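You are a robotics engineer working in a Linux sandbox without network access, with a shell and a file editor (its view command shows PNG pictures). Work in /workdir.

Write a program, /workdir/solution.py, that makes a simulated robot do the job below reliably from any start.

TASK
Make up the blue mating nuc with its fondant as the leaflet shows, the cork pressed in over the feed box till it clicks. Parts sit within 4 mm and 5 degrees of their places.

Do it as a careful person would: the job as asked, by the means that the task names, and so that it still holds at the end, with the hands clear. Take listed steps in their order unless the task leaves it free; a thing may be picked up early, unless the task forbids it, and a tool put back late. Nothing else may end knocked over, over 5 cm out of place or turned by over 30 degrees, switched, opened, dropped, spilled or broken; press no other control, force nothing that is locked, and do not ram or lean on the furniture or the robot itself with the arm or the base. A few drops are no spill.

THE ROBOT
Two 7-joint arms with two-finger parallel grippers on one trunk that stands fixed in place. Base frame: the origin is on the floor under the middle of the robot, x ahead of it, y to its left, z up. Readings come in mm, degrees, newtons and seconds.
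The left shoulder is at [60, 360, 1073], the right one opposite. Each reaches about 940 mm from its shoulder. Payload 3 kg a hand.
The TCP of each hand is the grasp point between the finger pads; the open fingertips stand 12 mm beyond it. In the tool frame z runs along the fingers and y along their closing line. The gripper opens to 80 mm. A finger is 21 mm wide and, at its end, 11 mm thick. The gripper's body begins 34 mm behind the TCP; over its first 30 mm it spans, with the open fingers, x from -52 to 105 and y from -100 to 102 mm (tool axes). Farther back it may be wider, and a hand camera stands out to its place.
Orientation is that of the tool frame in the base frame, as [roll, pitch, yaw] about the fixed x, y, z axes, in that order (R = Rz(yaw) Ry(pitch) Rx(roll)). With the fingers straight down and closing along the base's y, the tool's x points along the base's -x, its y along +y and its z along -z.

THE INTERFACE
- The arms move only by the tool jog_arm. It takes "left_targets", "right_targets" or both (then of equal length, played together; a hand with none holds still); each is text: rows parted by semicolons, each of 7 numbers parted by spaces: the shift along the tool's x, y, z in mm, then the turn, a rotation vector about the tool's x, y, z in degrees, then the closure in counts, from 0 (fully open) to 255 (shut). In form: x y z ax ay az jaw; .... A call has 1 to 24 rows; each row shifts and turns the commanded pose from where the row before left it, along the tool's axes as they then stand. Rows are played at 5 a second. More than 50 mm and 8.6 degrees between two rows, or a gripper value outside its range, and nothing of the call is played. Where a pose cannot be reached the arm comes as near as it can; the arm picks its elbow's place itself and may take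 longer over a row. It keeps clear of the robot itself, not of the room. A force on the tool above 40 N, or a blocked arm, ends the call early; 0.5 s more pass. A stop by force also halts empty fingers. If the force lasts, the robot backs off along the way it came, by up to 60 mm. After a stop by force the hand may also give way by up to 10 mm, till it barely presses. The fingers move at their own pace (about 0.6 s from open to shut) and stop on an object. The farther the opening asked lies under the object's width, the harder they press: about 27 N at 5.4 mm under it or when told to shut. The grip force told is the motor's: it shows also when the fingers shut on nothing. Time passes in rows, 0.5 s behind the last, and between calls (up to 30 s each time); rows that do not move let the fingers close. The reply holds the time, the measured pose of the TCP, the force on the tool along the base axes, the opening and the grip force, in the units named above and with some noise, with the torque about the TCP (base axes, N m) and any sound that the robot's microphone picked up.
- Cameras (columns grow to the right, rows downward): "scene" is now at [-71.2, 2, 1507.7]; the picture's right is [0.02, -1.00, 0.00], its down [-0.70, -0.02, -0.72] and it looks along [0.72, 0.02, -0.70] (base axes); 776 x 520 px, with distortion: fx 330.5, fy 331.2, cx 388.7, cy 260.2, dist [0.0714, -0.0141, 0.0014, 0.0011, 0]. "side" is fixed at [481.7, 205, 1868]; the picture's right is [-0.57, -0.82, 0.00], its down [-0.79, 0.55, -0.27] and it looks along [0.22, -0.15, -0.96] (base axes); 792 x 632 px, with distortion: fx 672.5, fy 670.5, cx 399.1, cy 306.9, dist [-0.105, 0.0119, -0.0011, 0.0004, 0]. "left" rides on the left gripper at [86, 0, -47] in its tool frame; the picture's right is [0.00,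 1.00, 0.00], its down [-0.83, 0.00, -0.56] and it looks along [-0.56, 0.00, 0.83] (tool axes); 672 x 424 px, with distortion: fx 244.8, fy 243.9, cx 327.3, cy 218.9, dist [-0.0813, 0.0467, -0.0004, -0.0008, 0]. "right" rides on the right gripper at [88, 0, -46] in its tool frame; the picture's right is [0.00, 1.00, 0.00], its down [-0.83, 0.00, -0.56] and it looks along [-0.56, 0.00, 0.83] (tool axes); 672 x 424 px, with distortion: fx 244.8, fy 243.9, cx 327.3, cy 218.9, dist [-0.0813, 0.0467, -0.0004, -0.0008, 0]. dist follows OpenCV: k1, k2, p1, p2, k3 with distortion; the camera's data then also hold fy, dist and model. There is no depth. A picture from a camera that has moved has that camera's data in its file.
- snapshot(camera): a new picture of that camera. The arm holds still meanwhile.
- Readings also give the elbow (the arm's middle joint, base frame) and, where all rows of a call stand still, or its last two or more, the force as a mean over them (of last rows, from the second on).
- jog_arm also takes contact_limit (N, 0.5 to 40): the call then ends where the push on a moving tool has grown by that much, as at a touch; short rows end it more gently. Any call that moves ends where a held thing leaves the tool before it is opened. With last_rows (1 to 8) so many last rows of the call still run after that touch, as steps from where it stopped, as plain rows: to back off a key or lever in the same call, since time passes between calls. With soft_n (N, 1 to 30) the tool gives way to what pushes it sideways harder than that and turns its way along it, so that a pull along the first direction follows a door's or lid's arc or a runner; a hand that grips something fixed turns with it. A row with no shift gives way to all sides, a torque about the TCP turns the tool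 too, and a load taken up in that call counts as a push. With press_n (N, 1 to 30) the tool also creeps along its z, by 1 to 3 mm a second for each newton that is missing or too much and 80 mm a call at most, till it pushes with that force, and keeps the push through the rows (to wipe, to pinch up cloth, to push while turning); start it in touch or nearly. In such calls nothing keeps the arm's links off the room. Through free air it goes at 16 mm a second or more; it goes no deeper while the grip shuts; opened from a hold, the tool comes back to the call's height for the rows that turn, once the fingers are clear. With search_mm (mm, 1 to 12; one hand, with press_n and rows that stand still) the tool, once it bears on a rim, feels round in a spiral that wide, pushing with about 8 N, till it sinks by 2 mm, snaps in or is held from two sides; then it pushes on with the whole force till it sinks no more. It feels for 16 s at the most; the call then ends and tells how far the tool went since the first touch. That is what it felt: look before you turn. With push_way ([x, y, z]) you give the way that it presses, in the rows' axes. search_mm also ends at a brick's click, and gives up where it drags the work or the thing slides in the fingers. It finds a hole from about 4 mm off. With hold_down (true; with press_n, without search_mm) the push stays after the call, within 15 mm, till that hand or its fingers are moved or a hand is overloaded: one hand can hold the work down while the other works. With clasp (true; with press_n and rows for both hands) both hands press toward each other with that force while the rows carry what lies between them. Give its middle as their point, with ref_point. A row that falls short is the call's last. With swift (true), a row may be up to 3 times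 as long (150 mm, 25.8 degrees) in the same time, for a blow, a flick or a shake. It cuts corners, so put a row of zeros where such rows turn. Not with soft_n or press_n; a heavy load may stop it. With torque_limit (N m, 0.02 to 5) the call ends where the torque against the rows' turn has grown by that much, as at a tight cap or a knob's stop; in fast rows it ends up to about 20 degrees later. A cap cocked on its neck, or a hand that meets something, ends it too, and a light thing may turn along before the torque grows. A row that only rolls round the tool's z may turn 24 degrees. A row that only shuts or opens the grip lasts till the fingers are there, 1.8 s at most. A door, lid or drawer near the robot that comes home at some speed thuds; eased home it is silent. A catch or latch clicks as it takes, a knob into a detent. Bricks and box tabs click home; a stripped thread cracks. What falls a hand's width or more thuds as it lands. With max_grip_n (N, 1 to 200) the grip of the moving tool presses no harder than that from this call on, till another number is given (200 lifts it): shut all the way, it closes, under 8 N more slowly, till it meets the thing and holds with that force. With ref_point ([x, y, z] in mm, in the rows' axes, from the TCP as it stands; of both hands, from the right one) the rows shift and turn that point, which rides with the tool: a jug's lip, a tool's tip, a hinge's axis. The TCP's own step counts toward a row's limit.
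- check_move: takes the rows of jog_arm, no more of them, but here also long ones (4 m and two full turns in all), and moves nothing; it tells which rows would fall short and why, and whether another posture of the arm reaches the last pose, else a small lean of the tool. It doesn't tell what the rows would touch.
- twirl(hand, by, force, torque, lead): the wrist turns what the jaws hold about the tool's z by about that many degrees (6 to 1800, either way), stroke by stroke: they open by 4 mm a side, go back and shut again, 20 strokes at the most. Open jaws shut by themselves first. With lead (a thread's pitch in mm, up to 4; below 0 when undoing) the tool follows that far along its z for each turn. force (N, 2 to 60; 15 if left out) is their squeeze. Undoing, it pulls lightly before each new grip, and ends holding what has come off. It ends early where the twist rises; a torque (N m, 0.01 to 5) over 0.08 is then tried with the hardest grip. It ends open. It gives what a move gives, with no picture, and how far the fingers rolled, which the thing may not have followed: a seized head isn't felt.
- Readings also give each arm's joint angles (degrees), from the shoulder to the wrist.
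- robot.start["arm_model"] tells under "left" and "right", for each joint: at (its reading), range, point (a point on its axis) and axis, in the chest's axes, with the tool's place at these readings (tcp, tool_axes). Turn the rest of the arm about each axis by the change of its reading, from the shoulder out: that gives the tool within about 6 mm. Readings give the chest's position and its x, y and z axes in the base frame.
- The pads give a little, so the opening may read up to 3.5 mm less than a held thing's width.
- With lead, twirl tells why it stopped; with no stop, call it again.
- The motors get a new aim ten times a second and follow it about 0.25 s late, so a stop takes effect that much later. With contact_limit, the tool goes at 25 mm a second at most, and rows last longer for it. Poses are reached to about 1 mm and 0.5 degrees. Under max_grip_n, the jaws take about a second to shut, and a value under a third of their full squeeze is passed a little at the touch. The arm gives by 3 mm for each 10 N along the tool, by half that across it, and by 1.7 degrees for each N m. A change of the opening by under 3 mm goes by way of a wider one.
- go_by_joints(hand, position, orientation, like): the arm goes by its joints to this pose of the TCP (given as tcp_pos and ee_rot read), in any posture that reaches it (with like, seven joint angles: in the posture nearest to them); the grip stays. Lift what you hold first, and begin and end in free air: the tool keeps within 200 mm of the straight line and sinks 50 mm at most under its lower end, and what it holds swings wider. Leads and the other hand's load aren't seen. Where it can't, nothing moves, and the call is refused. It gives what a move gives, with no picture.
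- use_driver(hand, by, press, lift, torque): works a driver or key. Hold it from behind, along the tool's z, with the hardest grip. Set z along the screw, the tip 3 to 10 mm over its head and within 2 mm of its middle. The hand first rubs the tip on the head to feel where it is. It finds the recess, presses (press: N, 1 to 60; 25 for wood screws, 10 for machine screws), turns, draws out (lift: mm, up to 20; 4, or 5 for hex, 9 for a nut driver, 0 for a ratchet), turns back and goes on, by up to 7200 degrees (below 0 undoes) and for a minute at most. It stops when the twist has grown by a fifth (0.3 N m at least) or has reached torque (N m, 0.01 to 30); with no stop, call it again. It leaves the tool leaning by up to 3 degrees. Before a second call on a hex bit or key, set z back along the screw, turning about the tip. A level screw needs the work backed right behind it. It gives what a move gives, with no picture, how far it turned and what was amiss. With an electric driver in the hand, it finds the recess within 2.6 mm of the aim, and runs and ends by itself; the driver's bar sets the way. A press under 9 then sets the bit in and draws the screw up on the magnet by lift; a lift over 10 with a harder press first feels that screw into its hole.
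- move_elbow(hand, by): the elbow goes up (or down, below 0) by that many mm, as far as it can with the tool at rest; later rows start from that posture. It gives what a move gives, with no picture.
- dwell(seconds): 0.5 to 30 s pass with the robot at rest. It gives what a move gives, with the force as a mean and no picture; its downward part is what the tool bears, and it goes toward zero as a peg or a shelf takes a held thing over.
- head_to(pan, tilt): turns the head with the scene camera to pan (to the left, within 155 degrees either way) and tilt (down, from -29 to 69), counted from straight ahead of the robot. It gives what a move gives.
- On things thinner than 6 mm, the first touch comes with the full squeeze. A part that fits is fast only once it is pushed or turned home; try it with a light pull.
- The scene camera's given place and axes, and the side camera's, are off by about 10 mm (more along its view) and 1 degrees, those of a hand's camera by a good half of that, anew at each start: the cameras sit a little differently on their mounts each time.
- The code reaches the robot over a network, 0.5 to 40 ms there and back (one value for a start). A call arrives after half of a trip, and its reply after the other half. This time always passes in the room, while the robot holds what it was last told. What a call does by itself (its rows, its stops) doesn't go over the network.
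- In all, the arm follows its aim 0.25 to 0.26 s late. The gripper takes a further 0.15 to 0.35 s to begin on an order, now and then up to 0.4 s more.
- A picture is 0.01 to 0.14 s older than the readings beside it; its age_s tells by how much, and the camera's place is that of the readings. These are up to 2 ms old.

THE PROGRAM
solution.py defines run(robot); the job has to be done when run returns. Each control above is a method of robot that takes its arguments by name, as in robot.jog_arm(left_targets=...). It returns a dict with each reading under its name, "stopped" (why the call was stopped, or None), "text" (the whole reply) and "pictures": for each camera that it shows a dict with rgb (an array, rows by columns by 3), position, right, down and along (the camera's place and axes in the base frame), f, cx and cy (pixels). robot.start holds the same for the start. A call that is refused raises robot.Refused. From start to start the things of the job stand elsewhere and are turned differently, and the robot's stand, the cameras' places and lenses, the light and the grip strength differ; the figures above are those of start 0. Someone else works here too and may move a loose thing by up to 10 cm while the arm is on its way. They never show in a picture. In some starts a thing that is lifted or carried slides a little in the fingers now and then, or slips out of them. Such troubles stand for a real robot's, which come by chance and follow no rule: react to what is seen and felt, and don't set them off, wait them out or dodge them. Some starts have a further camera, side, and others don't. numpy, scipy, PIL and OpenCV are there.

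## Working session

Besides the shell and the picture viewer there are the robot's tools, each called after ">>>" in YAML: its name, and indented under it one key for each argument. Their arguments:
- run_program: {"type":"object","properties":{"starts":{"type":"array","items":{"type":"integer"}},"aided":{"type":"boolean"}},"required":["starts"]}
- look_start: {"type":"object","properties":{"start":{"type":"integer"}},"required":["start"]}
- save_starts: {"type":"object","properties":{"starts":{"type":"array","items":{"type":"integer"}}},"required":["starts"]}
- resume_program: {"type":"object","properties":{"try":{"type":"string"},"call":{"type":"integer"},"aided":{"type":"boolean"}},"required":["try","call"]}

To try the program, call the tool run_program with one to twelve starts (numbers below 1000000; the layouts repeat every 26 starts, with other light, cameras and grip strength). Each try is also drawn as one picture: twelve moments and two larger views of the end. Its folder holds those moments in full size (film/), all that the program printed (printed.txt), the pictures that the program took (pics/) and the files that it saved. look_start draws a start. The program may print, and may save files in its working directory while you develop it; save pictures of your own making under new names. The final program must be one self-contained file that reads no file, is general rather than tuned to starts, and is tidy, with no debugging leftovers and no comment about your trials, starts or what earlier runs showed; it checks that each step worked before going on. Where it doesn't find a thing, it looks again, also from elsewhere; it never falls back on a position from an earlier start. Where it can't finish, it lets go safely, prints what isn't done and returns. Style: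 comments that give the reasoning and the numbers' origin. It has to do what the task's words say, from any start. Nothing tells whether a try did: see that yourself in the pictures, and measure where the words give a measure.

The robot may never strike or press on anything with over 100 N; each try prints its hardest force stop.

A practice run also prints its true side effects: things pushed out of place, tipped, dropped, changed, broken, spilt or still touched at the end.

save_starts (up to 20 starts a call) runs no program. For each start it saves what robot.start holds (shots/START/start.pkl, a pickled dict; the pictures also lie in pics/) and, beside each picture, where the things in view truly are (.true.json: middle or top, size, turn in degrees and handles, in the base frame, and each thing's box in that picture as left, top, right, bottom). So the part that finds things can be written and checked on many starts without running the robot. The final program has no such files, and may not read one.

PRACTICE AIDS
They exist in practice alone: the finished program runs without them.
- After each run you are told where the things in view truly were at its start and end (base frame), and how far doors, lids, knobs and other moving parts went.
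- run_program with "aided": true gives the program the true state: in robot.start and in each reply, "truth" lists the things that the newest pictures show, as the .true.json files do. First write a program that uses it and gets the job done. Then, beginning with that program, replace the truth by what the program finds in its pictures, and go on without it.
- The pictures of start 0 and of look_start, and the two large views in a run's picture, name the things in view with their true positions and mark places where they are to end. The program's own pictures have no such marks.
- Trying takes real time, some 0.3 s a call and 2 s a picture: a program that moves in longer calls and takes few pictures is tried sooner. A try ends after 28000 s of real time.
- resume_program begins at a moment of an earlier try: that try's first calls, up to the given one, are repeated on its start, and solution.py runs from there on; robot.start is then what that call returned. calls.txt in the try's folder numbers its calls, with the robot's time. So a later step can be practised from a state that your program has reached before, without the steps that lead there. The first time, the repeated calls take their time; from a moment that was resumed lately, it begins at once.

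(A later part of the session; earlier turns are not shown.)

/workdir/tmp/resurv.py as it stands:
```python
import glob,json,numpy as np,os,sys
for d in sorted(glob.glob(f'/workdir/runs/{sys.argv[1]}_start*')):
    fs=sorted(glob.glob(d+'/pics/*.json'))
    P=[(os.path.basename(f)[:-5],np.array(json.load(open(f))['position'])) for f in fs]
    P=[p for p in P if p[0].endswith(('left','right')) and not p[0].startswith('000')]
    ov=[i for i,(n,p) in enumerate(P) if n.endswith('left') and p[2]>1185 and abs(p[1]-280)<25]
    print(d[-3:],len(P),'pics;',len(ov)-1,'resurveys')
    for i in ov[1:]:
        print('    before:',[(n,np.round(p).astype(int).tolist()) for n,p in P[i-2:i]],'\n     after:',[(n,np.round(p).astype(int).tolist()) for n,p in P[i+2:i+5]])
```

>>> run_program:
  starts: [263,264,265,266,267,268,269,271,272,273,274,275]

```text
start 263: the program ran to its end; ended at 631 s after 375 calls; force stops 0; side effects: none; picture: runs/053_start263/film.png
truly, at the start (base frame, mm): mating nuc middle [676.0, -74.0, 800.0], turned -94.0 degrees; comb frame middle [642.0, 325.0, 811.0], turned -83.0 degrees; comb frame middle [648.0, 280.0, 811.0], turned -83.0 degrees; comb frame middle [653.0, 236.0, 811.0], turned -83.0 degrees; comb frame middle [659.0, 191.0, 811.0], turned -83.0 degrees; entrance gate middle [837.0, 24.0, 801.0], turned -90.0 degrees; queen excluder middle [836.0, -31.0, 799.0], turned -90.0 degrees; vent screen middle [836.0, -87.0, 780.0], turned -90.0 degrees; feed box middle [629.0, -281.0, 790.0], turned 96.0 degrees; fondant block middle [595.0, -371.0, 783.0], turned -24.0 degrees; fondant block middle [629.0, -546.0, 783.0], turned -45.0 degrees; inner cover middle [843.0, -437.0, 750.0], turned -4.0 degrees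; nuc roof middle [829.0, 291.0, 769.0], turned 89.0 degrees; cork middle [605.0, -455.0, 750.0], turned 57.0 degrees; frame stand middle [651.0, 258.0, 796.0], turned -83.0 degrees
truly, at the end (base frame, mm): mating nuc middle [676.0, -74.0, 800.0], turned -94.0 degrees; comb frame middle [675.0, -98.0, 812.0], turned -94.0 degrees; comb frame middle [679.0, -32.0, 812.0], turned 86.0 degrees; comb frame middle [676.0, -64.0, 812.0], turned 86.0 degrees; comb frame middle [681.0, 1.0, 812.0], turned 86.0 degrees; entrance gate middle [684.0, 28.0, 803.0], turned -94.0 degrees; queen excluder middle [673.0, -118.0, 805.0], turned -94.0 degrees; vent screen middle [666.0, -199.0, 824.0], turned 86.0 degrees; feed box middle [671.0, -155.0, 802.0], turned -94.0 degrees; fondant block middle [648.0, -152.0, 799.0], turned 85.0 degrees; fondant block middle [693.0, -156.0, 799.0], turned 86.0 degrees; inner cover middle [675.0, -86.0, 870.0], turned -94.0 degrees; nuc roof middle [675.0, -86.0, 880.0], turned 86.0 degrees; cork middle [670.0, -156.0, 869.0], turned -57.0 degrees; comb honey pack middle [655.0, 620.0, 749.0], turned -85.0 degrees; brown gift box right inner wall middle [690.0, 753.0, 741.0], turned to -0.0 degrees (shut 90.0, open 0.0)
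truly, parts that move: brown gift box right inner wall turns from 90 (shut) to 0 (open) degrees: -0 at the start, -0 to -0 on the way, -0 at the end
The nuc is made up.

start 264: the program ran to its end; ended at 642 s after 405 calls; force stops 0; side effects: none; picture: runs/053_start264/film.png
truly, at the start (base frame, mm): mating nuc middle [636.0, 104.0, 800.0], turned -87.0 degrees; comb frame middle [634.0, 461.0, 811.0], turned -82.0 degrees; comb frame middle [640.0, 416.0, 811.0], turned -82.0 degrees; comb frame middle [646.0, 372.0, 811.0], turned -82.0 degrees; comb frame middle [652.0, 327.0, 811.0], turned -82.0 degrees; entrance gate middle [813.0, 153.0, 801.0], turned -83.0 degrees; queen excluder middle [819.0, 98.0, 799.0], turned -83.0 degrees; vent screen middle [826.0, 43.0, 780.0], turned -83.0 degrees; feed box middle [693.0, -112.0, 790.0], turned 81.0 degrees; fondant block middle [644.0, -288.0, 783.0], turned -85.0 degrees; fondant block middle [730.0, -208.0, 783.0], turned -39.0 degrees; inner cover middle [902.0, -148.0, 750.0], turned 92.0 degrees; nuc roof middle [875.0, 364.0, 769.0], turned -97.0 degrees; cork middle [752.0, -308.0, 750.0], turned -99.0 degrees; frame stand middle [643.0, 394.0, 796.0], turned -82.0 degrees
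truly, at the end (base frame, mm): mating nuc middle [635.0, 104.0, 800.0], turned -87.0 degrees; comb frame middle [635.0, 112.0, 812.0], turned -87.0 degrees; comb frame middle [635.0, 79.0, 812.0], turned -87.0 degrees; comb frame middle [632.0, 179.0, 812.0], turned -87.0 degrees; comb frame middle [634.0, 146.0, 812.0], turned 93.0 degrees; entrance gate middle [630.0, 206.0, 803.0], turned -87.0 degrees; queen excluder middle [638.0, 59.0, 805.0], turned -87.0 degrees; vent screen middle [641.0, -22.0, 824.0], turned -87.0 degrees; feed box middle [639.0, 22.0, 802.0], turned -87.0 degrees; fondant block middle [663.0, 24.0, 799.0], turned -87.0 degrees; fondant block middle [615.0, 22.0, 799.0], turned 94.0 degrees; inner cover middle [635.0, 91.0, 870.0], turned -87.0 degrees; nuc roof middle [636.0, 91.0, 880.0], turned -88.0 degrees; cork middle [639.0, 21.0, 869.0], turned 23.0 degrees; comb honey pack middle [655.0, 770.0, 749.0], turned -85.0 degrees; frame stand middle [643.0, 394.0, 796.0], turned -82.0 degrees
The nuc is made up.

start 265: the program ran to its end; ended at 655 s after 410 calls; force stops 0; side effects: none; picture: runs/053_start265/film.png
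truly, at the start (base frame, mm): mating nuc middle [638.0, -58.0, 800.0], turned -88.0 degrees; comb frame middle [666.0, 276.0, 811.0], turned -95.0 degrees; comb frame middle [662.0, 231.0, 811.0], turned -95.0 degrees; comb frame middle [658.0, 186.0, 811.0], turned -95.0 degrees; comb frame middle [653.0, 142.0, 811.0], turned -95.0 degrees; entrance gate middle [861.0, -9.0, 801.0], turned -81.0 degrees; queen excluder middle [870.0, -64.0, 799.0], turned -81.0 degrees; vent screen middle [879.0, -119.0, 780.0], turned -81.0 degrees; feed box middle [612.0, -350.0, 790.0], turned 173.0 degrees; fondant block middle [702.0, -247.0, 783.0], turned 72.0 degrees; fondant block middle [654.0, -472.0, 783.0], turned -83.0 degrees; inner cover middle [857.0, -339.0, 750.0], turned -91.0 degrees; nuc roof middle [839.0, 194.0, 769.0], turned -92.0 degrees; cork middle [735.0, -419.0, 750.0], turned 38.0 degrees; frame stand middle [660.0, 209.0, 796.0], turned -95.0 degrees; slotted block middle [870.0, -66.0, 753.0], turned -81.0 degrees
truly, at the end (base frame, mm): mating nuc middle [638.0, -58.0, 800.0], turned -87.0 degrees; comb frame middle [640.0, -82.0, 812.0], turned 93.0 degrees; comb frame middle [636.0, -16.0, 812.0], turned -88.0 degrees; comb frame middle [635.0, 17.0, 812.0], turned 93.0 degrees; comb frame middle [639.0, -49.0, 812.0], turned 93.0 degrees; entrance gate middle [634.0, 43.0, 803.0], turned -88.0 degrees; queen excluder middle [641.0, -102.0, 805.0], turned -88.0 degrees; vent screen middle [643.0, -184.0, 824.0], turned -87.0 degrees; feed box middle [643.0, -140.0, 802.0], turned -87.0 degrees; fondant block middle [666.0, -138.0, 799.0], turned 92.0 degrees; fondant block middle [619.0, -139.0, 799.0], turned 92.0 degrees; inner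 cover middle [639.0, -71.0, 870.0], turned -87.0 degrees; nuc roof middle [640.0, -72.0, 880.0], turned -87.0 degrees; cork middle [643.0, -141.0, 869.0], turned 119.0 degrees; comb honey pack middle [655.0, 620.0, 749.0], turned -85.0 degrees; brown gift box right inner wall middle [690.0, 753.0, 741.0], turned to -0.0 degrees (shut 90.0, open 0.0)
truly, parts that move: brown gift box right inner wall turns from 90 (shut) to 0 (open) degrees: -0 at the start, -0 to -0 on the way, -0 at the end
The nuc is made up.

start 266: the program ran to its end; ended at 733 s after 458 calls; force stops 0; side effects: none; picture: runs/053_start266/film.png
truly, at the start (base frame, mm): mating nuc middle [632.0, -59.0, 800.0], turned -91.0 degrees; comb frame middle [621.0, 301.0, 811.0], turned -81.0 degrees; comb frame middle [629.0, 257.0, 811.0], turned -81.0 degrees; comb frame middle [636.0, 212.0, 811.0], turned -81.0 degrees; comb frame middle [643.0, 168.0, 811.0], turned -81.0 degrees; entrance gate middle [805.0, -34.0, 801.0], turned -87.0 degrees; queen excluder middle [807.0, -89.0, 799.0], turned -87.0 degrees; vent screen middle [810.0, -145.0, 780.0], turned -87.0 degrees; feed box middle [658.0, -256.0, 790.0], turned -76.0 degrees; fondant block middle [557.0, -288.0, 783.0], turned 89.0 degrees; fondant block middle [709.0, -356.0, 783.0], turned -147.0 degrees; inner cover middle [851.0, -429.0, 750.0], turned 90.0 degrees; nuc roof middle [889.0, 169.0, 769.0], turned 81.0 degrees; cork middle [623.0, -491.0, 750.0], turned 117.0 degrees; frame stand middle [632.0, 235.0, 796.0], turned -81.0 degrees; slotted block middle [807.0, -91.0, 753.0], turned -87.0 degrees
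truly, at the end (base frame, mm): mating nuc middle [632.0, -59.0, 800.0], turned -91.0 degrees; comb frame middle [632.0, -51.0, 812.0], turned 89.0 degrees; comb frame middle [631.0, -84.0, 812.0], turned 89.0 degrees; comb frame middle [632.0, -17.0, 812.0], turned 89.0 degrees; comb frame middle [633.0, 16.0, 812.0], turned 89.0 degrees; entrance gate middle [634.0, 43.0, 803.0], turned -91.0 degrees; queen excluder middle [631.0, -104.0, 805.0], turned 89.0 degrees; vent screen middle [630.0, -186.0, 824.0], turned 89.0 degrees; feed box middle [632.0, -141.0, 802.0], turned -91.0 degrees; fondant block middle [655.0, -141.0, 799.0], turned 90.0 degrees; fondant block middle [609.0, -140.0, 799.0], turned -91.0 degrees; inner cover middle [632.0, -71.0, 870.0], turned -91.0 degrees; nuc roof middle [633.0, -72.0, 880.0], turned 89.0 degrees; cork middle [631.0, -141.0, 869.0], turned 166.0 degrees; comb honey pack middle [655.0, 620.0, 749.0], turned -85.0 degrees; brown gift box right inner wall middle [690.0, 753.0, 741.0], turned to -0.0 degrees (shut 90.0, open 0.0)
truly, parts that move: brown gift box right inner wall turns from 90 (shut) to 0 (open) degrees: -0 at the start, -0 to -0 on the way, -0 at the end
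The nuc is made up.

start 267: the program ran to its end; ended at 663 s after 430 calls; force stops 0; side effects: none; picture: runs/053_start267/film.png
truly, at the start (base frame, mm): mating nuc middle [654.0, 39.0, 800.0], turned -92.0 degrees; comb frame middle [668.0, 424.0, 811.0], turned -92.0 degrees; comb frame middle [667.0, 379.0, 811.0], turned -92.0 degrees; comb frame middle [665.0, 334.0, 811.0], turned -92.0 degrees; comb frame middle [663.0, 289.0, 811.0], turned -92.0 degrees; entrance gate middle [834.0, 33.0, 801.0], turned -71.0 degrees; queen excluder middle [852.0, -20.0, 799.0], turned -71.0 degrees; vent screen middle [871.0, -72.0, 780.0], turned -71.0 degrees; feed box middle [628.0, -155.0, 790.0], turned -87.0 degrees; fondant block middle [667.0, -250.0, 783.0], turned -162.0 degrees; fondant block middle [650.0, -325.0, 783.0], turned -70.0 degrees; inner cover middle [839.0, -295.0, 750.0], turned -110.0 degrees; nuc roof middle [855.0, 308.0, 769.0], turned -92.0 degrees; cork middle [632.0, -399.0, 750.0], turned 81.0 degrees; frame stand middle [666.0, 356.0, 796.0], turned -92.0 degrees
truly, at the end (base frame, mm): mating nuc middle [655.0, 39.0, 800.0], turned -92.0 degrees; comb frame middle [656.0, 81.0, 812.0], turned 88.0 degrees; comb frame middle [658.0, 113.0, 812.0], turned 87.0 degrees; comb frame middle [654.0, 48.0, 812.0], turned -92.0 degrees; comb frame middle [654.0, 15.0, 812.0], turned 88.0 degrees; entrance gate middle [659.0, 141.0, 803.0], turned 88.0 degrees; queen excluder middle [654.0, -5.0, 805.0], turned -92.0 degrees; vent screen middle [649.0, -87.0, 824.0], turned -92.0 degrees; feed box middle [652.0, -42.0, 802.0], turned -93.0 degrees; fondant block middle [675.0, -43.0, 799.0], turned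 -92.0 degrees; fondant block middle [629.0, -41.0, 799.0], turned -93.0 degrees; inner cover middle [654.0, 28.0, 870.0], turned -92.0 degrees; nuc roof middle [654.0, 28.0, 880.0], turned -92.0 degrees; cork middle [652.0, -42.0, 869.0], turned -31.0 degrees; comb honey pack middle [655.0, 720.0, 749.0], turned -85.0 degrees; brown gift box right inner wall middle [690.0, 853.0, 741.0], turned to -0.0 degrees (shut 90.0, open 0.0)
truly, parts that move: brown gift box right inner wall turns from 90 (shut) to 0 (open) degrees: -0 at the start, -0 to -0 on the way, -0 at the end
The nuc is made up.

start 268: the program ran to its end; ended at 650 s after 377 calls; force stops 0; side effects: none; picture: runs/053_start268/film.png
truly, at the start (base frame, mm): mating nuc middle [658.0, -172.0, 800.0], turned -79.0 degrees; comb frame middle [641.0, 170.0, 811.0], turned -88.0 degrees; comb frame middle [643.0, 125.0, 811.0], turned -88.0 degrees; comb frame middle [644.0, 80.0, 811.0], turned -88.0 degrees; comb frame middle [646.0, 35.0, 811.0], turned -88.0 degrees; entrance gate middle [830.0, -86.0, 801.0], turned -84.0 degrees; queen excluder middle [836.0, -141.0, 799.0], turned -84.0 degrees; vent screen middle [842.0, -196.0, 780.0], turned -84.0 degrees; feed box middle [614.0, -469.0, 790.0], turned 171.0 degrees; fondant block middle [895.0, -285.0, 783.0], turned 68.0 degrees; fondant block middle [597.0, -591.0, 783.0], turned 140.0 degrees; inner cover middle [920.0, -483.0, 750.0], turned 12.0 degrees; nuc roof middle [831.0, 195.0, 769.0], turned 84.0 degrees; cork middle [726.0, -429.0, 750.0], turned 175.0 degrees; frame stand middle [643.0, 103.0, 796.0], turned -88.0 degrees
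truly, at the end (base frame, mm): mating nuc middle [658.0, -172.0, 800.0], turned -79.0 degrees; comb frame middle [645.0, -98.0, 812.0], turned 101.0 degrees; comb frame middle [651.0, -131.0, 812.0], turned 101.0 degrees; comb frame middle [662.0, -196.0, 812.0], turned 101.0 degrees; comb frame middle [656.0, -163.0, 812.0], turned 100.0 degrees; entrance gate middle [640.0, -72.0, 803.0], turned 101.0 degrees; queen excluder middle [667.0, -215.0, 805.0], turned 101.0 degrees; vent screen middle [681.0, -296.0, 824.0], turned 101.0 degrees; feed box middle [673.0, -252.0, 802.0], turned 101.0 degrees; fondant block middle [697.0, -249.0, 799.0], turned 100.0 degrees; fondant block middle [651.0, -256.0, 799.0], turned -79.0 degrees; inner cover middle [661.0, -184.0, 870.0], turned -79.0 degrees; nuc roof middle [662.0, -184.0, 880.0], turned 101.0 degrees; cork middle [674.0, -253.0, 869.0], turned 86.0 degrees; brown gift box right front ear middle [612.0, 724.0, 741.0], turned to -0.0 degrees (shut 90.0, open 0.0); brown gift box right inner wall middle [690.0, 653.0, 741.0], turned to -0.0 degrees (shut 90.0, open 0.0)
truly, parts that move: brown gift box right front ear turns from 90 (shut) to 0 (open) degrees: -0 at the start, -0 to -0 on the way, -0 at the end; brown gift box right inner wall turns from 90 (shut) to 0 (open) degrees: -0 at the start, -0 to -0 on the way, -0 at the end
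The nuc is made up.

start 269: the program ran to its end; ended at 643 s after 426 calls; force stops 0; side effects: none; picture: runs/053_start269/film.png
truly, at the start (base frame, mm): mating nuc middle [660.0, 92.0, 800.0], turned -90.0 degrees; comb frame middle [648.0, 413.0, 811.0], turned -96.0 degrees; comb frame middle [643.0, 369.0, 811.0], turned -96.0 degrees; comb frame middle [637.0, 324.0, 811.0], turned -96.0 degrees; comb frame middle [632.0, 279.0, 811.0], turned -96.0 degrees; entrance gate middle [808.0, 146.0, 801.0], turned -82.0 degrees; queen excluder middle [816.0, 91.0, 799.0], turned -82.0 degrees; vent screen middle [823.0, 36.0, 780.0], turned -82.0 degrees; feed box middle [622.0, -142.0, 790.0], turned 166.0 degrees; fondant block middle [629.0, -271.0, 783.0], turned -22.0 degrees; fondant block middle [706.0, -185.0, 783.0], turned 88.0 degrees; inner cover middle [845.0, -176.0, 750.0], turned -87.0 degrees; nuc roof middle [847.0, 338.0, 769.0], turned -98.0 degrees; cork middle [554.0, 28.0, 750.0], turned -87.0 degrees; frame stand middle [640.0, 346.0, 796.0], turned -96.0 degrees
truly, at the end (base frame, mm): mating nuc middle [660.0, 92.0, 800.0], turned -91.0 degrees; comb frame middle [662.0, 133.0, 812.0], turned 90.0 degrees; comb frame middle [661.0, 167.0, 812.0], turned -91.0 degrees; comb frame middle [661.0, 100.0, 812.0], turned -91.0 degrees; comb frame middle [661.0, 68.0, 812.0], turned -91.0 degrees; entrance gate middle [662.0, 193.0, 803.0], turned 89.0 degrees; queen excluder middle [660.0, 49.0, 805.0], turned 89.0 degrees; vent screen middle [660.0, -34.0, 824.0], turned -91.0 degrees; feed box middle [659.0, 9.0, 802.0], turned 90.0 degrees; fondant block middle [637.0, 11.0, 799.0], turned 89.0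 degrees; fondant block middle [683.0, 11.0, 799.0], turned 89.0 degrees; inner cover middle [659.0, 79.0, 870.0], turned -91.0 degrees; nuc roof middle [660.0, 80.0, 880.0], turned -91.0 degrees; cork middle [659.0, 9.0, 869.0], turned -17.0 degrees; comb honey pack middle [655.0, 770.0, 749.0], turned -85.0 degrees; brown gift box right inner wall middle [690.0, 903.0, 741.0], turned to -0.0 degrees (shut 90.0, open 0.0)
truly, parts that move: brown gift box right inner wall turns from 90 (shut) to 0 (open) degrees: -0 at the start, -0 to -0 on the way, -0 at the end
The nuc is made up.

start 271: the program ran to its end; ended at 665 s after 428 calls; force stops 0; side effects: none; picture: runs/053_start271/film.png
truly, at the start (base frame, mm): mating nuc middle [629.0, -67.0, 800.0], turned -88.0 degrees; comb frame middle [630.0, 281.0, 811.0], turned -82.0 degrees; comb frame middle [636.0, 236.0, 811.0], turned -82.0 degrees; comb frame middle [643.0, 192.0, 811.0], turned -82.0 degrees; comb frame middle [649.0, 147.0, 811.0], turned -82.0 degrees; entrance gate middle [800.0, -45.0, 801.0], turned -95.0 degrees; queen excluder middle [795.0, -100.0, 799.0], turned -95.0 degrees; vent screen middle [790.0, -155.0, 780.0], turned -95.0 degrees; feed box middle [649.0, -268.0, 790.0], turned -91.0 degrees; fondant block middle [680.0, -360.0, 783.0], turned -28.0 degrees; fondant block middle [571.0, -414.0, 783.0], turned 118.0 degrees; inner cover middle [860.0, -398.0, 750.0], turned 62.0 degrees; nuc roof middle [833.0, 233.0, 769.0], turned -90.0 degrees; cork middle [667.0, -456.0, 750.0], turned 127.0 degrees; frame stand middle [640.0, 214.0, 796.0], turned -82.0 degrees; slotted block middle [795.0, -102.0, 753.0], turned -95.0 degrees
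truly, at the end (base frame, mm): mating nuc middle [629.0, -67.0, 800.0], turned -87.0 degrees; comb frame middle [629.0, -58.0, 812.0], turned 93.0 degrees; comb frame middle [630.0, -92.0, 812.0], turned 93.0 degrees; comb frame middle [626.0, 8.0, 812.0], turned -88.0 degrees; comb frame middle [626.0, -26.0, 812.0], turned 93.0 degrees; entrance gate middle [624.0, 35.0, 803.0], turned 92.0 degrees; queen excluder middle [632.0, -111.0, 805.0], turned 93.0 degrees; vent screen middle [635.0, -193.0, 824.0], turned 93.0 degrees; feed box middle [633.0, -150.0, 802.0], turned -88.0 degrees; fondant block middle [656.0, -148.0, 799.0], turned 93.0 degrees; fondant block middle [609.0, -148.0, 799.0], turned -87.0 degrees; inner cover middle [631.0, -78.0, 870.0], turned -87.0 degrees; nuc roof middle [630.0, -80.0, 880.0], turned -87.0 degrees; cork middle [634.0, -148.0, 869.0], turned -160.0 degrees; comb honey pack middle [655.0, 620.0, 749.0], turned -85.0 degrees; brown gift box right inner wall middle [690.0, 753.0, 741.0], turned to -0.0 degrees (shut 90.0, open 0.0)
truly, parts that move: brown gift box right inner wall turns from 90 (shut) to 0 (open) degrees: -0 at the start, -0 to -0 on the way, -0 at the end
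The nuc is made up.

start 272: the program ran to its end; ended at 609 s after 390 calls; force stops 0; side effects: none; picture: runs/053_start272/film.png
truly, at the start (base frame, mm): mating nuc middle [641.0, 37.0, 800.0], turned -88.0 degrees; comb frame middle [640.0, 366.0, 811.0], turned -87.0 degrees; comb frame middle [643.0, 321.0, 811.0], turned -87.0 degrees; comb frame middle [645.0, 276.0, 811.0], turned -87.0 degrees; comb frame middle [648.0, 231.0, 811.0], turned -87.0 degrees; entrance gate middle [789.0, 95.0, 801.0], turned -84.0 degrees; queen excluder middle [795.0, 40.0, 799.0], turned -84.0 degrees; vent screen middle [800.0, -16.0, 780.0], turned -84.0 degrees; feed box middle [643.0, -172.0, 790.0], turned 77.0 degrees; fondant block middle [623.0, -383.0, 783.0], turned 81.0 degrees; fondant block middle [751.0, -261.0, 783.0], turned 71.0 degrees; inner cover middle [883.0, -213.0, 750.0], turned -93.0 degrees; nuc roof middle [862.0, 323.0, 769.0], turned -92.0 degrees; cork middle [760.0, -132.0, 750.0], turned 39.0 degrees; frame stand middle [644.0, 298.0, 796.0], turned -87.0 degrees
truly, at the end (base frame, mm): mating nuc middle [641.0, 37.0, 800.0], turned -87.0 degrees; comb frame middle [637.0, 112.0, 812.0], turned 93.0 degrees; comb frame middle [640.0, 46.0, 812.0], turned -87.0 degrees; comb frame middle [640.0, 79.0, 812.0], turned 93.0 degrees; comb frame middle [642.0, 13.0, 812.0], turned 93.0 degrees; entrance gate middle [636.0, 139.0, 803.0], turned 93.0 degrees; queen excluder middle [643.0, -8.0, 805.0], turned 93.0 degrees; vent screen middle [648.0, -89.0, 824.0], turned -87.0 degrees; feed box middle [645.0, -44.0, 802.0], turned 92.0 degrees; fondant block middle [668.0, -43.0, 799.0], turned 92.0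 degrees; fondant block middle [620.0, -44.0, 799.0], turned 92.0 degrees; inner cover middle [642.0, 25.0, 870.0], turned -87.0 degrees; nuc roof middle [641.0, 24.0, 880.0], turned -87.0 degrees; cork middle [646.0, -45.0, 869.0], turned 53.0 degrees; comb honey pack middle [655.0, 720.0, 749.0], turned -85.0 degrees; brown gift box right inner wall middle [690.0, 853.0, 741.0], turned to -0.0 degrees (shut 90.0, open 0.0)
truly, parts that move: brown gift box right inner wall turns from 90 (shut) to 0 (open) degrees: -0 at the start, -0 to -0 on the way, -0 at the end
The nuc is made up.

start 273: the program ran to its end; ended at 701 s after 365 calls; force stops 0; side effects: none; picture: runs/053_start273/film.png
truly, at the start (base frame, mm): mating nuc middle [659.0, 56.0, 800.0], turned -87.0 degrees; comb frame middle [625.0, 372.0, 811.0], turned -87.0 degrees; comb frame middle [628.0, 327.0, 811.0], turned -87.0 degrees; comb frame middle [630.0, 282.0, 811.0], turned -87.0 degrees; comb frame middle [633.0, 237.0, 811.0], turned -87.0 degrees; entrance gate middle [816.0, 82.0, 801.0], turned -95.0 degrees; queen excluder middle [812.0, 27.0, 799.0], turned -95.0 degrees; vent screen middle [807.0, -28.0, 780.0], turned -95.0 degrees; feed box middle [608.0, -164.0, 790.0], turned 31.0 degrees; fondant block middle [630.0, -345.0, 783.0], turned -16.0 degrees; fondant block middle [714.0, -228.0, 783.0], turned -63.0 degrees; inner cover middle [863.0, -238.0, 750.0], turned -102.0 degrees; nuc roof middle [852.0, 292.0, 769.0], turned -95.0 degrees; cork middle [730.0, -355.0, 750.0], turned 75.0 degrees; frame stand middle [629.0, 305.0, 796.0], turned -87.0 degrees; slotted block middle [811.0, 25.0, 753.0], turned -95.0 degrees
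truly, at the end (base frame, mm): mating nuc middle [658.0, 56.0, 800.0], turned -87.0 degrees; comb frame middle [660.0, 32.0, 812.0], turned 93.0 degrees; comb frame middle [628.0, 327.0, 811.0], turned -87.0 degrees; comb frame middle [630.0, 282.0, 811.0], turned -87.0 degrees; comb frame middle [633.0, 237.0, 811.0], turned -87.0 degrees; entrance gate middle [654.0, 158.0, 803.0], turned -87.0 degrees; queen excluder middle [660.0, 12.0, 805.0], turned -87.0 degrees; vent screen middle [664.0, -70.0, 824.0], turned -87.0 degrees; feed box middle [662.0, -26.0, 802.0], turned 93.0 degrees; fondant block middle [686.0, -22.0, 799.0], turned 93.0 degrees; fondant block middle [638.0, -26.0, 799.0], turned -87.0 degrees; inner cover middle [863.0, -238.0, 750.0], turned -102.0 degrees; nuc roof middle [852.0, 292.0, 769.0], turned -95.0 degrees; cork middle [730.0, -355.0, 750.0], turned 75.0 degrees; comb honey pack middle [655.0, 720.0, 749.0], turned -85.0 degrees; brown gift box right inner wall middle [690.0, 853.0, 741.0], turned to -0.0 degrees (shut 90.0, open 0.0)
truly, parts that move: brown gift box right inner wall turns from 90 (shut) to 0 (open) degrees: -0 at the start, -0 to -0 on the way, -0 at the end
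Stopped: the comb frame has fallen and is not to be seen.
Not in place: roof, inner cover, comb frame, comb frame, comb frame, cork.

start 274: the program ran to its end; ended at 656 s after 428 calls; force stops 0; side effects: none; picture: runs/053_start274/film.png
truly, at the start (base frame, mm): mating nuc middle [633.0, -73.0, 800.0], turned -89.0 degrees; comb frame middle [644.0, 283.0, 811.0], turned -97.0 degrees; comb frame middle [639.0, 238.0, 811.0], turned -97.0 degrees; comb frame middle [634.0, 194.0, 811.0], turned -97.0 degrees; comb frame middle [629.0, 149.0, 811.0], turned -97.0 degrees; entrance gate middle [845.0, -27.0, 801.0], turned -113.0 degrees; queen excluder middle [823.0, -78.0, 799.0], turned -113.0 degrees; vent screen middle [802.0, -130.0, 780.0], turned -113.0 degrees; feed box middle [609.0, -301.0, 790.0], turned -140.0 degrees; fondant block middle [570.0, -512.0, 783.0], turned 13.0 degrees; fondant block middle [778.0, -526.0, 783.0], turned 157.0 degrees; inner cover middle [833.0, -330.0, 750.0], turned -94.0 degrees; nuc roof middle [846.0, 315.0, 769.0], turned 76.0 degrees; cork middle [644.0, -476.0, 750.0], turned 81.0 degrees; frame stand middle [637.0, 216.0, 796.0], turned -97.0 degrees
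truly, at the end (base frame, mm): mating nuc middle [633.0, -73.0, 800.0], turned -89.0 degrees; comb frame middle [632.0, -97.0, 812.0], turned -89.0 degrees; comb frame middle [632.0, -65.0, 812.0], turned 91.0 degrees; comb frame middle [631.0, 1.0, 812.0], turned 91.0 degrees; comb frame middle [633.0, -31.0, 812.0], turned -89.0 degrees; entrance gate middle [631.0, 29.0, 803.0], turned -89.0 degrees; queen excluder middle [634.0, -118.0, 805.0], turned -89.0 degrees; vent screen middle [635.0, -199.0, 824.0], turned -89.0 degrees; feed box middle [634.0, -155.0, 802.0], turned -89.0 degrees; fondant block middle [658.0, -154.0, 799.0], turned 91.0 degrees; fondant block middle [611.0, -154.0, 799.0], turned -89.0 degrees; inner cover middle [632.0, -86.0, 870.0], turned -89.0 degrees; nuc roof middle [632.0, -85.0, 880.0], turned 91.0 degrees; cork middle [634.0, -156.0, 869.0], turned -57.0 degrees; comb honey pack middle [655.0, 620.0, 749.0], turned -85.0 degrees; brown gift box right inner wall middle [690.0, 753.0, 741.0], turned to -0.0 degrees (shut 90.0, open 0.0)
truly, parts that move: brown gift box right inner wall turns from 90 (shut) to 0 (open) degrees: -0 at the start, -0 to -0 on the way, -0 at the end
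The nuc is made up.

start 275: the program ran to its end; ended at 574 s after 371 calls; force stops 0; side effects: none; picture: runs/053_start275/film.png
truly, at the start (base frame, mm): mating nuc middle [646.0, 91.0, 800.0], turned -88.0 degrees; comb frame middle [647.0, 462.0, 811.0], turned -96.0 degrees; comb frame middle [642.0, 417.0, 811.0], turned -96.0 degrees; comb frame middle [637.0, 372.0, 811.0], turned -96.0 degrees; comb frame middle [632.0, 327.0, 811.0], turned -96.0 degrees; entrance gate middle [821.0, 130.0, 801.0], turned -83.0 degrees; queen excluder middle [827.0, 75.0, 799.0], turned -83.0 degrees; vent screen middle [834.0, 20.0, 780.0], turned -83.0 degrees; feed box middle [617.0, -117.0, 790.0], turned -95.0 degrees; fondant block middle [590.0, -209.0, 783.0], turned -178.0 degrees; fondant block middle [668.0, -282.0, 783.0], turned 179.0 degrees; inner cover middle [820.0, -218.0, 750.0], turned -105.0 degrees; nuc roof middle [841.0, 370.0, 769.0], turned -87.0 degrees; cork middle [598.0, -327.0, 750.0], turned 167.0 degrees; frame stand middle [640.0, 394.0, 796.0], turned -96.0 degrees
truly, at the end (base frame, mm): mating nuc middle [647.0, 90.0, 800.0], turned -89.0 degrees; comb frame middle [646.0, 99.0, 812.0], turned -89.0 degrees; comb frame middle [646.0, 133.0, 812.0], turned -89.0 degrees; comb frame middle [645.0, 165.0, 812.0], turned -89.0 degrees; comb frame middle [647.0, 67.0, 812.0], turned 92.0 degrees; entrance gate middle [645.0, 192.0, 803.0], turned -89.0 degrees; queen excluder middle [648.0, 46.0, 805.0], turned -88.0 degrees; vent screen middle [650.0, -35.0, 824.0], turned -89.0 degrees; feed box middle [649.0, 8.0, 802.0], turned 92.0 degrees; fondant block middle [673.0, 11.0, 799.0], turned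 91.0 degrees; fondant block middle [624.0, 9.0, 799.0], turned -88.0 degrees; inner cover middle [647.0, 78.0, 870.0], turned -89.0 degrees; nuc roof middle [647.0, 78.0, 880.0], turned -88.0 degrees; cork middle [648.0, 8.0, 869.0], turned 78.0 degrees; comb honey pack middle [655.0, 770.0, 749.0], turned -85.0 degrees; frame stand middle [640.0, 394.0, 796.0], turned -96.0 degrees
The nuc is made up.
```

```bash
cd /workdir; cat tmp/mont.py; python3 tmp/resurv.py 053; awk '$2>355' runs/053_start273/calls.txt | awk '{printf "%s:%s:%s ", $1,$2,substr($4,1,4)}'; echo; ls runs/053_start273/pics | grep png | tr '\n' ' '
```

```text
import sys,cv2,numpy as np,glob
items=sys.argv[2:]; cols=int(sys.argv[1]); ims=[]
for it in items:
    run,n=it.split(':'); f=glob.glob(f'/workdir/runs/{run}/pics/{n}_*.png')[0]
    a=cv2.imread(f); a=cv2.resize(a,(560,353),interpolation=cv2.INTER_AREA)
    cv2.putText(a,it,(4,16),0,0.55,(0,255,255),2); ims.append(a)
while len(ims)%cols: ims.append(ims[0]*0)
cv2.imwrite('/workdir/tmp/a.png',np.vstack([np.hstack(ims[i:i+cols]) for i in range(0,len(ims),cols)]))
263 102 pics; 0 resurveys
264 110 pics; 1 resurveys
    before: [('335_right', [828, -66, 961]), ('337_right', [827, -66, 851])] 
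     after: [('349_right', [799, -71, 962]), ('351_right', [798, -70, 851]), ('360_right', [707, -32, 947])]
265 111 pics; 1 resurveys
    before: [('361_right', [792, -422, 962]), ('363_right', [790, -423, 851])] 
     after: [('378_right', [865, -338, 1040]), ('380_right', [824, -418, 1041]), ('382_right', [738, -336, 1042])]
266 128 pics; 3 resurveys
    before: [('129_right', [565, -104, 1047]), ('130_left', [636, 187, 1012])] 
     after: [('145_right', [664, -106, 1042]), ('147_right', [627, -184, 1043]), ('149_right', [548, -105, 1043])]
    before: [('154_right', [730, -330, 1032]), ('156_right', [732, -328, 923])] 
     after: [('163_right', [679, -357, 1036]), ('165_right', [679, -356, 926]), ('173_right', [579, -228, 1020])]
    before: [('453_left', [923, 167, 1030]), ('455_left', [920, 167, 897])] 
     after: [('470_right', [670, -71, 1041]), ('472_right', [632, -151, 1043]), ('474_right', [554, -73, 1043])]
267 112 pics; 1 resurveys
    before: [('360_right', [752, -350, 961]), ('362_right', [751, -350, 851])] 
     after: [('371_right', [677, -311, 971]), ('373_right', [677, -313, 861]), ('381_right', [582, -50, 956])]
268 102 pics; 0 resurveys
269 105 pics; 0 resurveys
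271 110 pics; 1 resurveys
    before: [('141_right', [561, -269, 1035]), ('143_right', [562, -268, 925])] 
     after: [('153_right', [699, -356, 1036]), ('155_right', [699, -355, 927]), ('166_right', [688, -231, 1020])]
272 102 pics; 0 resurveys
273 113 pics; 4 resurveys
    before: [('168_right', [654, -237, 1035]), ('171_right', [653, -238, 926])] 
     after: [('179_right', [566, -167, 1035]), ('181_right', [568, -169, 924]), ('189_right', [578, -30, 1020])]
    before: [('326_left', [779, 401, 1104]), ('329_left', [543, 279, 1033])] 
     after: [('337_left', [598, 120, 1099]), ('342_right', [600, -120, 1100]), ('344_left', [778, 400, 1098])]
    before: [('344_left', [778, 400, 1098]), ('346_left', [715, 287, 1035])] 
     after: [('353_left', [597, 121, 1100]), ('358_right', [600, -120, 1101]), ('360_left', [777, 401, 1102])]
    before: [('368_left', [776, 102, 1100]), ('372_right', [778, -100, 1100])] 
     after: [('379_left', [669, 286, 1039]), ('381_left', [631, 364, 1041]), ('383_left', [551, 284, 1041])]
274 108 pics; 1 resurveys
    before: [('122_right', [865, -36, 1081]), ('125_right', [865, -34, 976])] 
     after: [('136_right', [859, -37, 1080]), ('138_right', [861, -35, 976]), ('148_right', [652, -117, 1061])]
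275 104 pics; 1 resurveys
    before: [('313_right', [734, -282, 964]), ('315_right', [734, -285, 852])] 
     after: [('323_right', [688, -318, 970]), ('325_right', [688, -315, 858]), ('333_right', [585, -3, 954])]
197:355.1:jog_ 198:356.6:jog_ 199:357.8:jog_ 200:357.8:snap 201:357.8:snap 202:360.4:jog_ 203:360.4:snap 204:362.5:jog_ 205:362.5:snap 206:365.2:jog_ 207:366.4:jog_ 208:367.5:jog_ 209:369.5:jog_ 210:370.8:jog_ 211:373.6:jog_ 212:374.9:jog_ 213:374.9:snap 214:374.9:snap 215:376.8:jog_ 216:378.6:jog_ 217:381.7:jog_ 218:383.8:jog_ 219:385.1:jog_ 220:386.7:jog_ 221:386.7:snap 222:386.7:snap 223:390.5:jog_ 224:391.7:jog_ 225:392.8:jog_ 226:393.9:jog_ 227:395.0:jog_ 228:397.6:jog_ 229:398.9:jog_ 230:400.8:jog_ 231:401.7:jog_ 232:403.2:jog_ 233:404.4:jog_ 234:404.4:snap 235:404.4:snap 236:404.8:snap 237:404.8:snap 238:408.6:jog_ 239:409.8:jog_ 240:410.9:jog_ 241:413.7:jog_ 242:415.1:jog_ 243:416.4:jog_ 244:417.3:jog_ 245:418.8:jog_ 246:420.1:jog_ 247:420.2:snap 248:420.2:snap 249:424.5:jog_ 250:428.2:jog_ 251:428.3:snap 252:434.0:jog_ 253:434.9:jog_ 254:434.9:snap 255:436.9:jog_ 256:436.9:snap 257:439.6:jog_ 258:440.7:jog_ 259:441.8:jog_ 260:443.1:jog_ 261:444.5:jog_ 262:449.8:jog_ 263:451.3:jog_ 264:454.6:jog_ 265:454.6:snap 266:454.7:snap 267:456.2:jog_ 268:457.3:jog_ 269:459.0:jog_ 270:462.9:jog_ 271:464.7:jog_ 272:466.0:jog_ 273:467.5:jog_ 274:467.5:snap 275:467.6:snap 276:469.5:jog_ 277:470.3:move 278:471.2:move 279:471.2:snap 280:475.5:jog_ 281:479.0:jog_ 282:479.8:move 283:480.6:move 284:480.7:snap 285:484.5:jog_ 286:484.6:snap 287:490.9:jog_ 288:491.8:jog_ 289:491.8:snap 290:497.9:jog_ 291:498.8:jog_ 292:498.8:snap 293:500.7:jog_ 294:500.8:snap 295:507.4:jog_ 296:507.4:snap 297:511.6:jog_ 298:513.5:jog_ 299:514.4:move 300:515.2:move 301:515.2:snap 302:519.0:jog_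 303:519.1:snap 304:522.1:jog_ 305:522.1:snap 306:524.6:jog_ 307:524.6:snap 308:526.6:jog_ 309:526.6:snap 310:531.1:jog_ 311:531.1:snap 312:535.4:jog_ 313:537.3:jog_ 314:538.1:move 315:539.0:move 316:539.0:snap 317:542.9:jog_ 318:542.9:snap 319:546.2:jog_ 320:546.2:snap 321:548.7:jog_ 322:548.7:snap 323:551.6:jog_ 324:551.6:snap 325:554.8:jog_ 326:554.9:snap 327:559.4:jog_ 328:562.3:jog_ 329:562.3:snap 330:566.1:jog_ 331:566.1:snap 332:568.0:jog_ 333:568.0:snap 334:579.7:jog_ 335:581.4:jog_ 336:581.4:snap 337:584.8:jog_ 338:584.8:snap 339:588.2:jog_ 340:588.2:snap 341:599.4:jog_ 342:604.8:jog_ 343:604.8:snap 344:608.1:jog_ 345:608.2:snap 346:611.5:jog_ 347:611.5:snap 348:626.7:jog_ 349:632.0:jog_ 350:633.2:jog_ 351:633.2:snap 352:636.5:jog_ 353:636.6:snap 354:639.9:jog_ 355:639.9:snap 356:659.7:jog_ 357:665.1:jog_ 358:665.8:jog_ 359:665.8:snap 360:669.4:jog_ 361:669.4:snap 362:673.1:jog_ 363:673.1:snap 364:700.2:jog_ 365:701.1:jog_ 
000_left.png 000_right.png 000_scene.png 000_side.png 004_left.png 008_right.png 012_left.png 015_left.png 017_left.png 021_right.png 024_right.png 026_right.png 030_left.png 034_right.png 037_left.png 039_right.png 042_left.png 044_right.png 047_left.png 051_right.png 055_left.png 058_left.png 065_left.png 066_right.png 076_left.png 077_right.png 081_left.png 083_left.png 091_left.png 092_right.png 108_left.png 109_right.png 113_right.png 115_right.png 122_right.png 123_left.png 132_right.png 133_left.png 137_left.png 139_left.png 147_left.png 148_right.png 153_left.png 154_right.png 164_left.png 165_right.png 168_right.png 171_right.png 173_left.png 175_right.png 179_right.png 181_right.png 189_right.png 190_left.png 198_right.png 199_left.png 201_right.png 203_right.png 212_right.png 213_left.png 221_right.png 222_left.png 234_right.png 235_left.png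 238_right.png 240_right.png 248_right.png 249_left.png 257_right.png 258_left.png 271_right.png 272_left.png 273_right.png 274_left.png 284_right.png 285_left.png 289_left.png 292_left.png 294_left.png 304_left.png 305_right.png 313_left.png 314_right.png 318_left.png 324_right.png 326_left.png 329_left.png 332_left.png 335_right.png 337_left.png 342_right.png 344_left.png 346_left.png 348_left.png 350_right.png 353_left.png 358_right.png 360_left.png 362_right.png 364_left.png 366_right.png 368_left.png 372_right.png 374_left.png 376_right.png 379_left.png 381_left.png 383_left.png 387_left.png 389_left.png 391_left.png 396_left.png 398_left.png 400_left.png 405_left.png 407_left.png 409_left.png 
```

View /workdir/runs/053_start273/film.png

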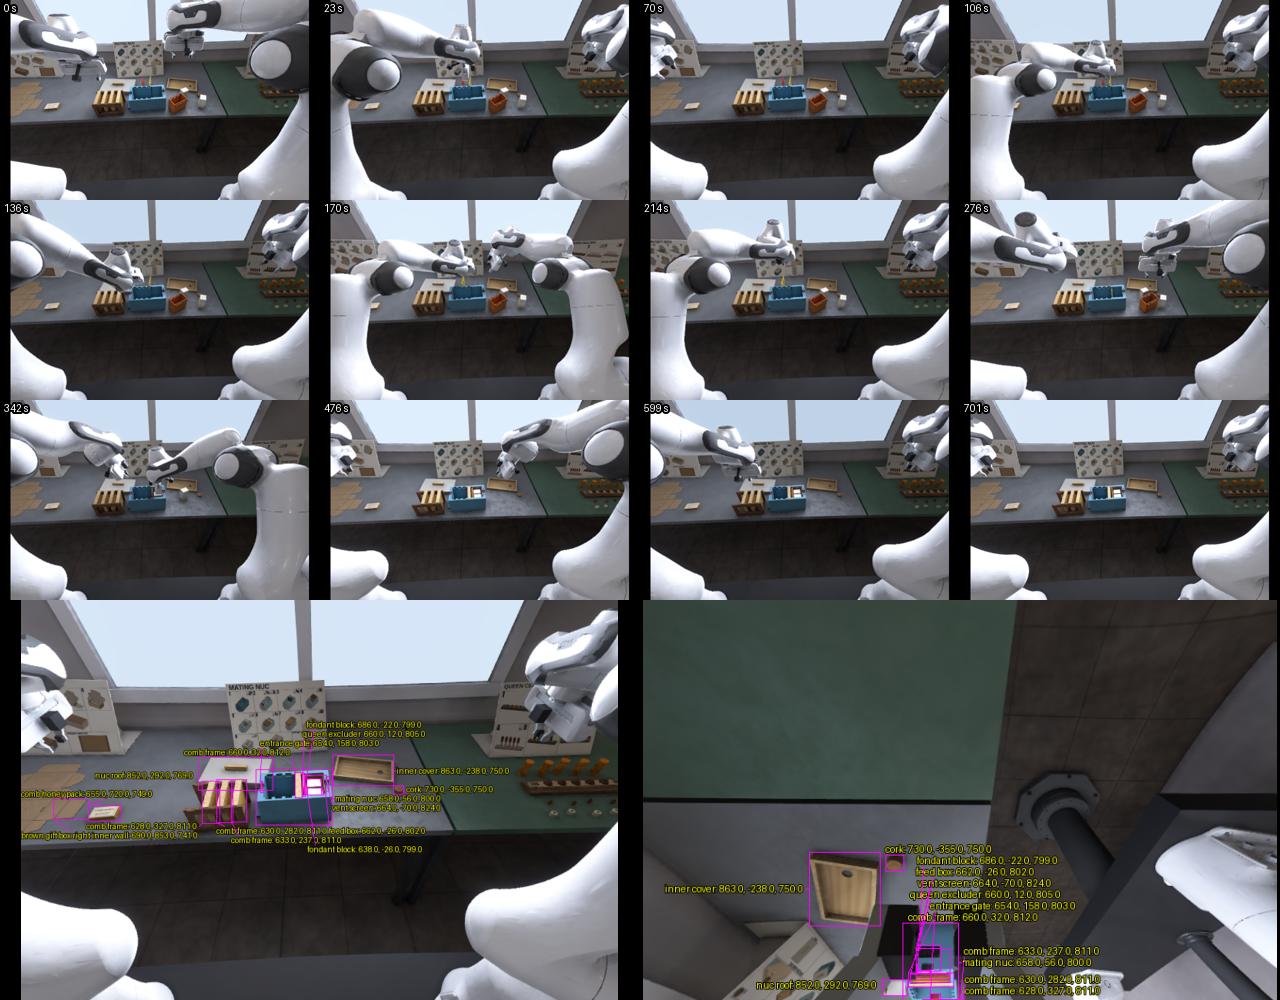

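```bash
cd /workdir && cmp solution.py bak/final_052.py && echo same && wc -l solution.py dev/p*.py && ls runs | tail -15 && cat runs/053_start273/printed.txt
```

```text
same
  2181 solution.py
    13 dev/p0_head.py
   210 dev/p1_geom.py
   224 dev/p2_parts.py
   335 dev/p3_vision.py
   249 dev/p4_robot.py
   172 dev/p5_find.py
   125 dev/p5b_fallen.py
   174 dev/p6_plan.py
   705 dev/p7_job.py
  4388 total
052_start262
052_start270
052_start278
053_start263
053_start264
053_start265
053_start266
053_start267
053_start268
053_start269
053_start271
053_start272
053_start273
053_start274
053_start275
Stopped: the comb frame has fallen and is not to be seen.
Not in place: roof, inner cover, comb frame, comb frame, comb frame, cork.
```

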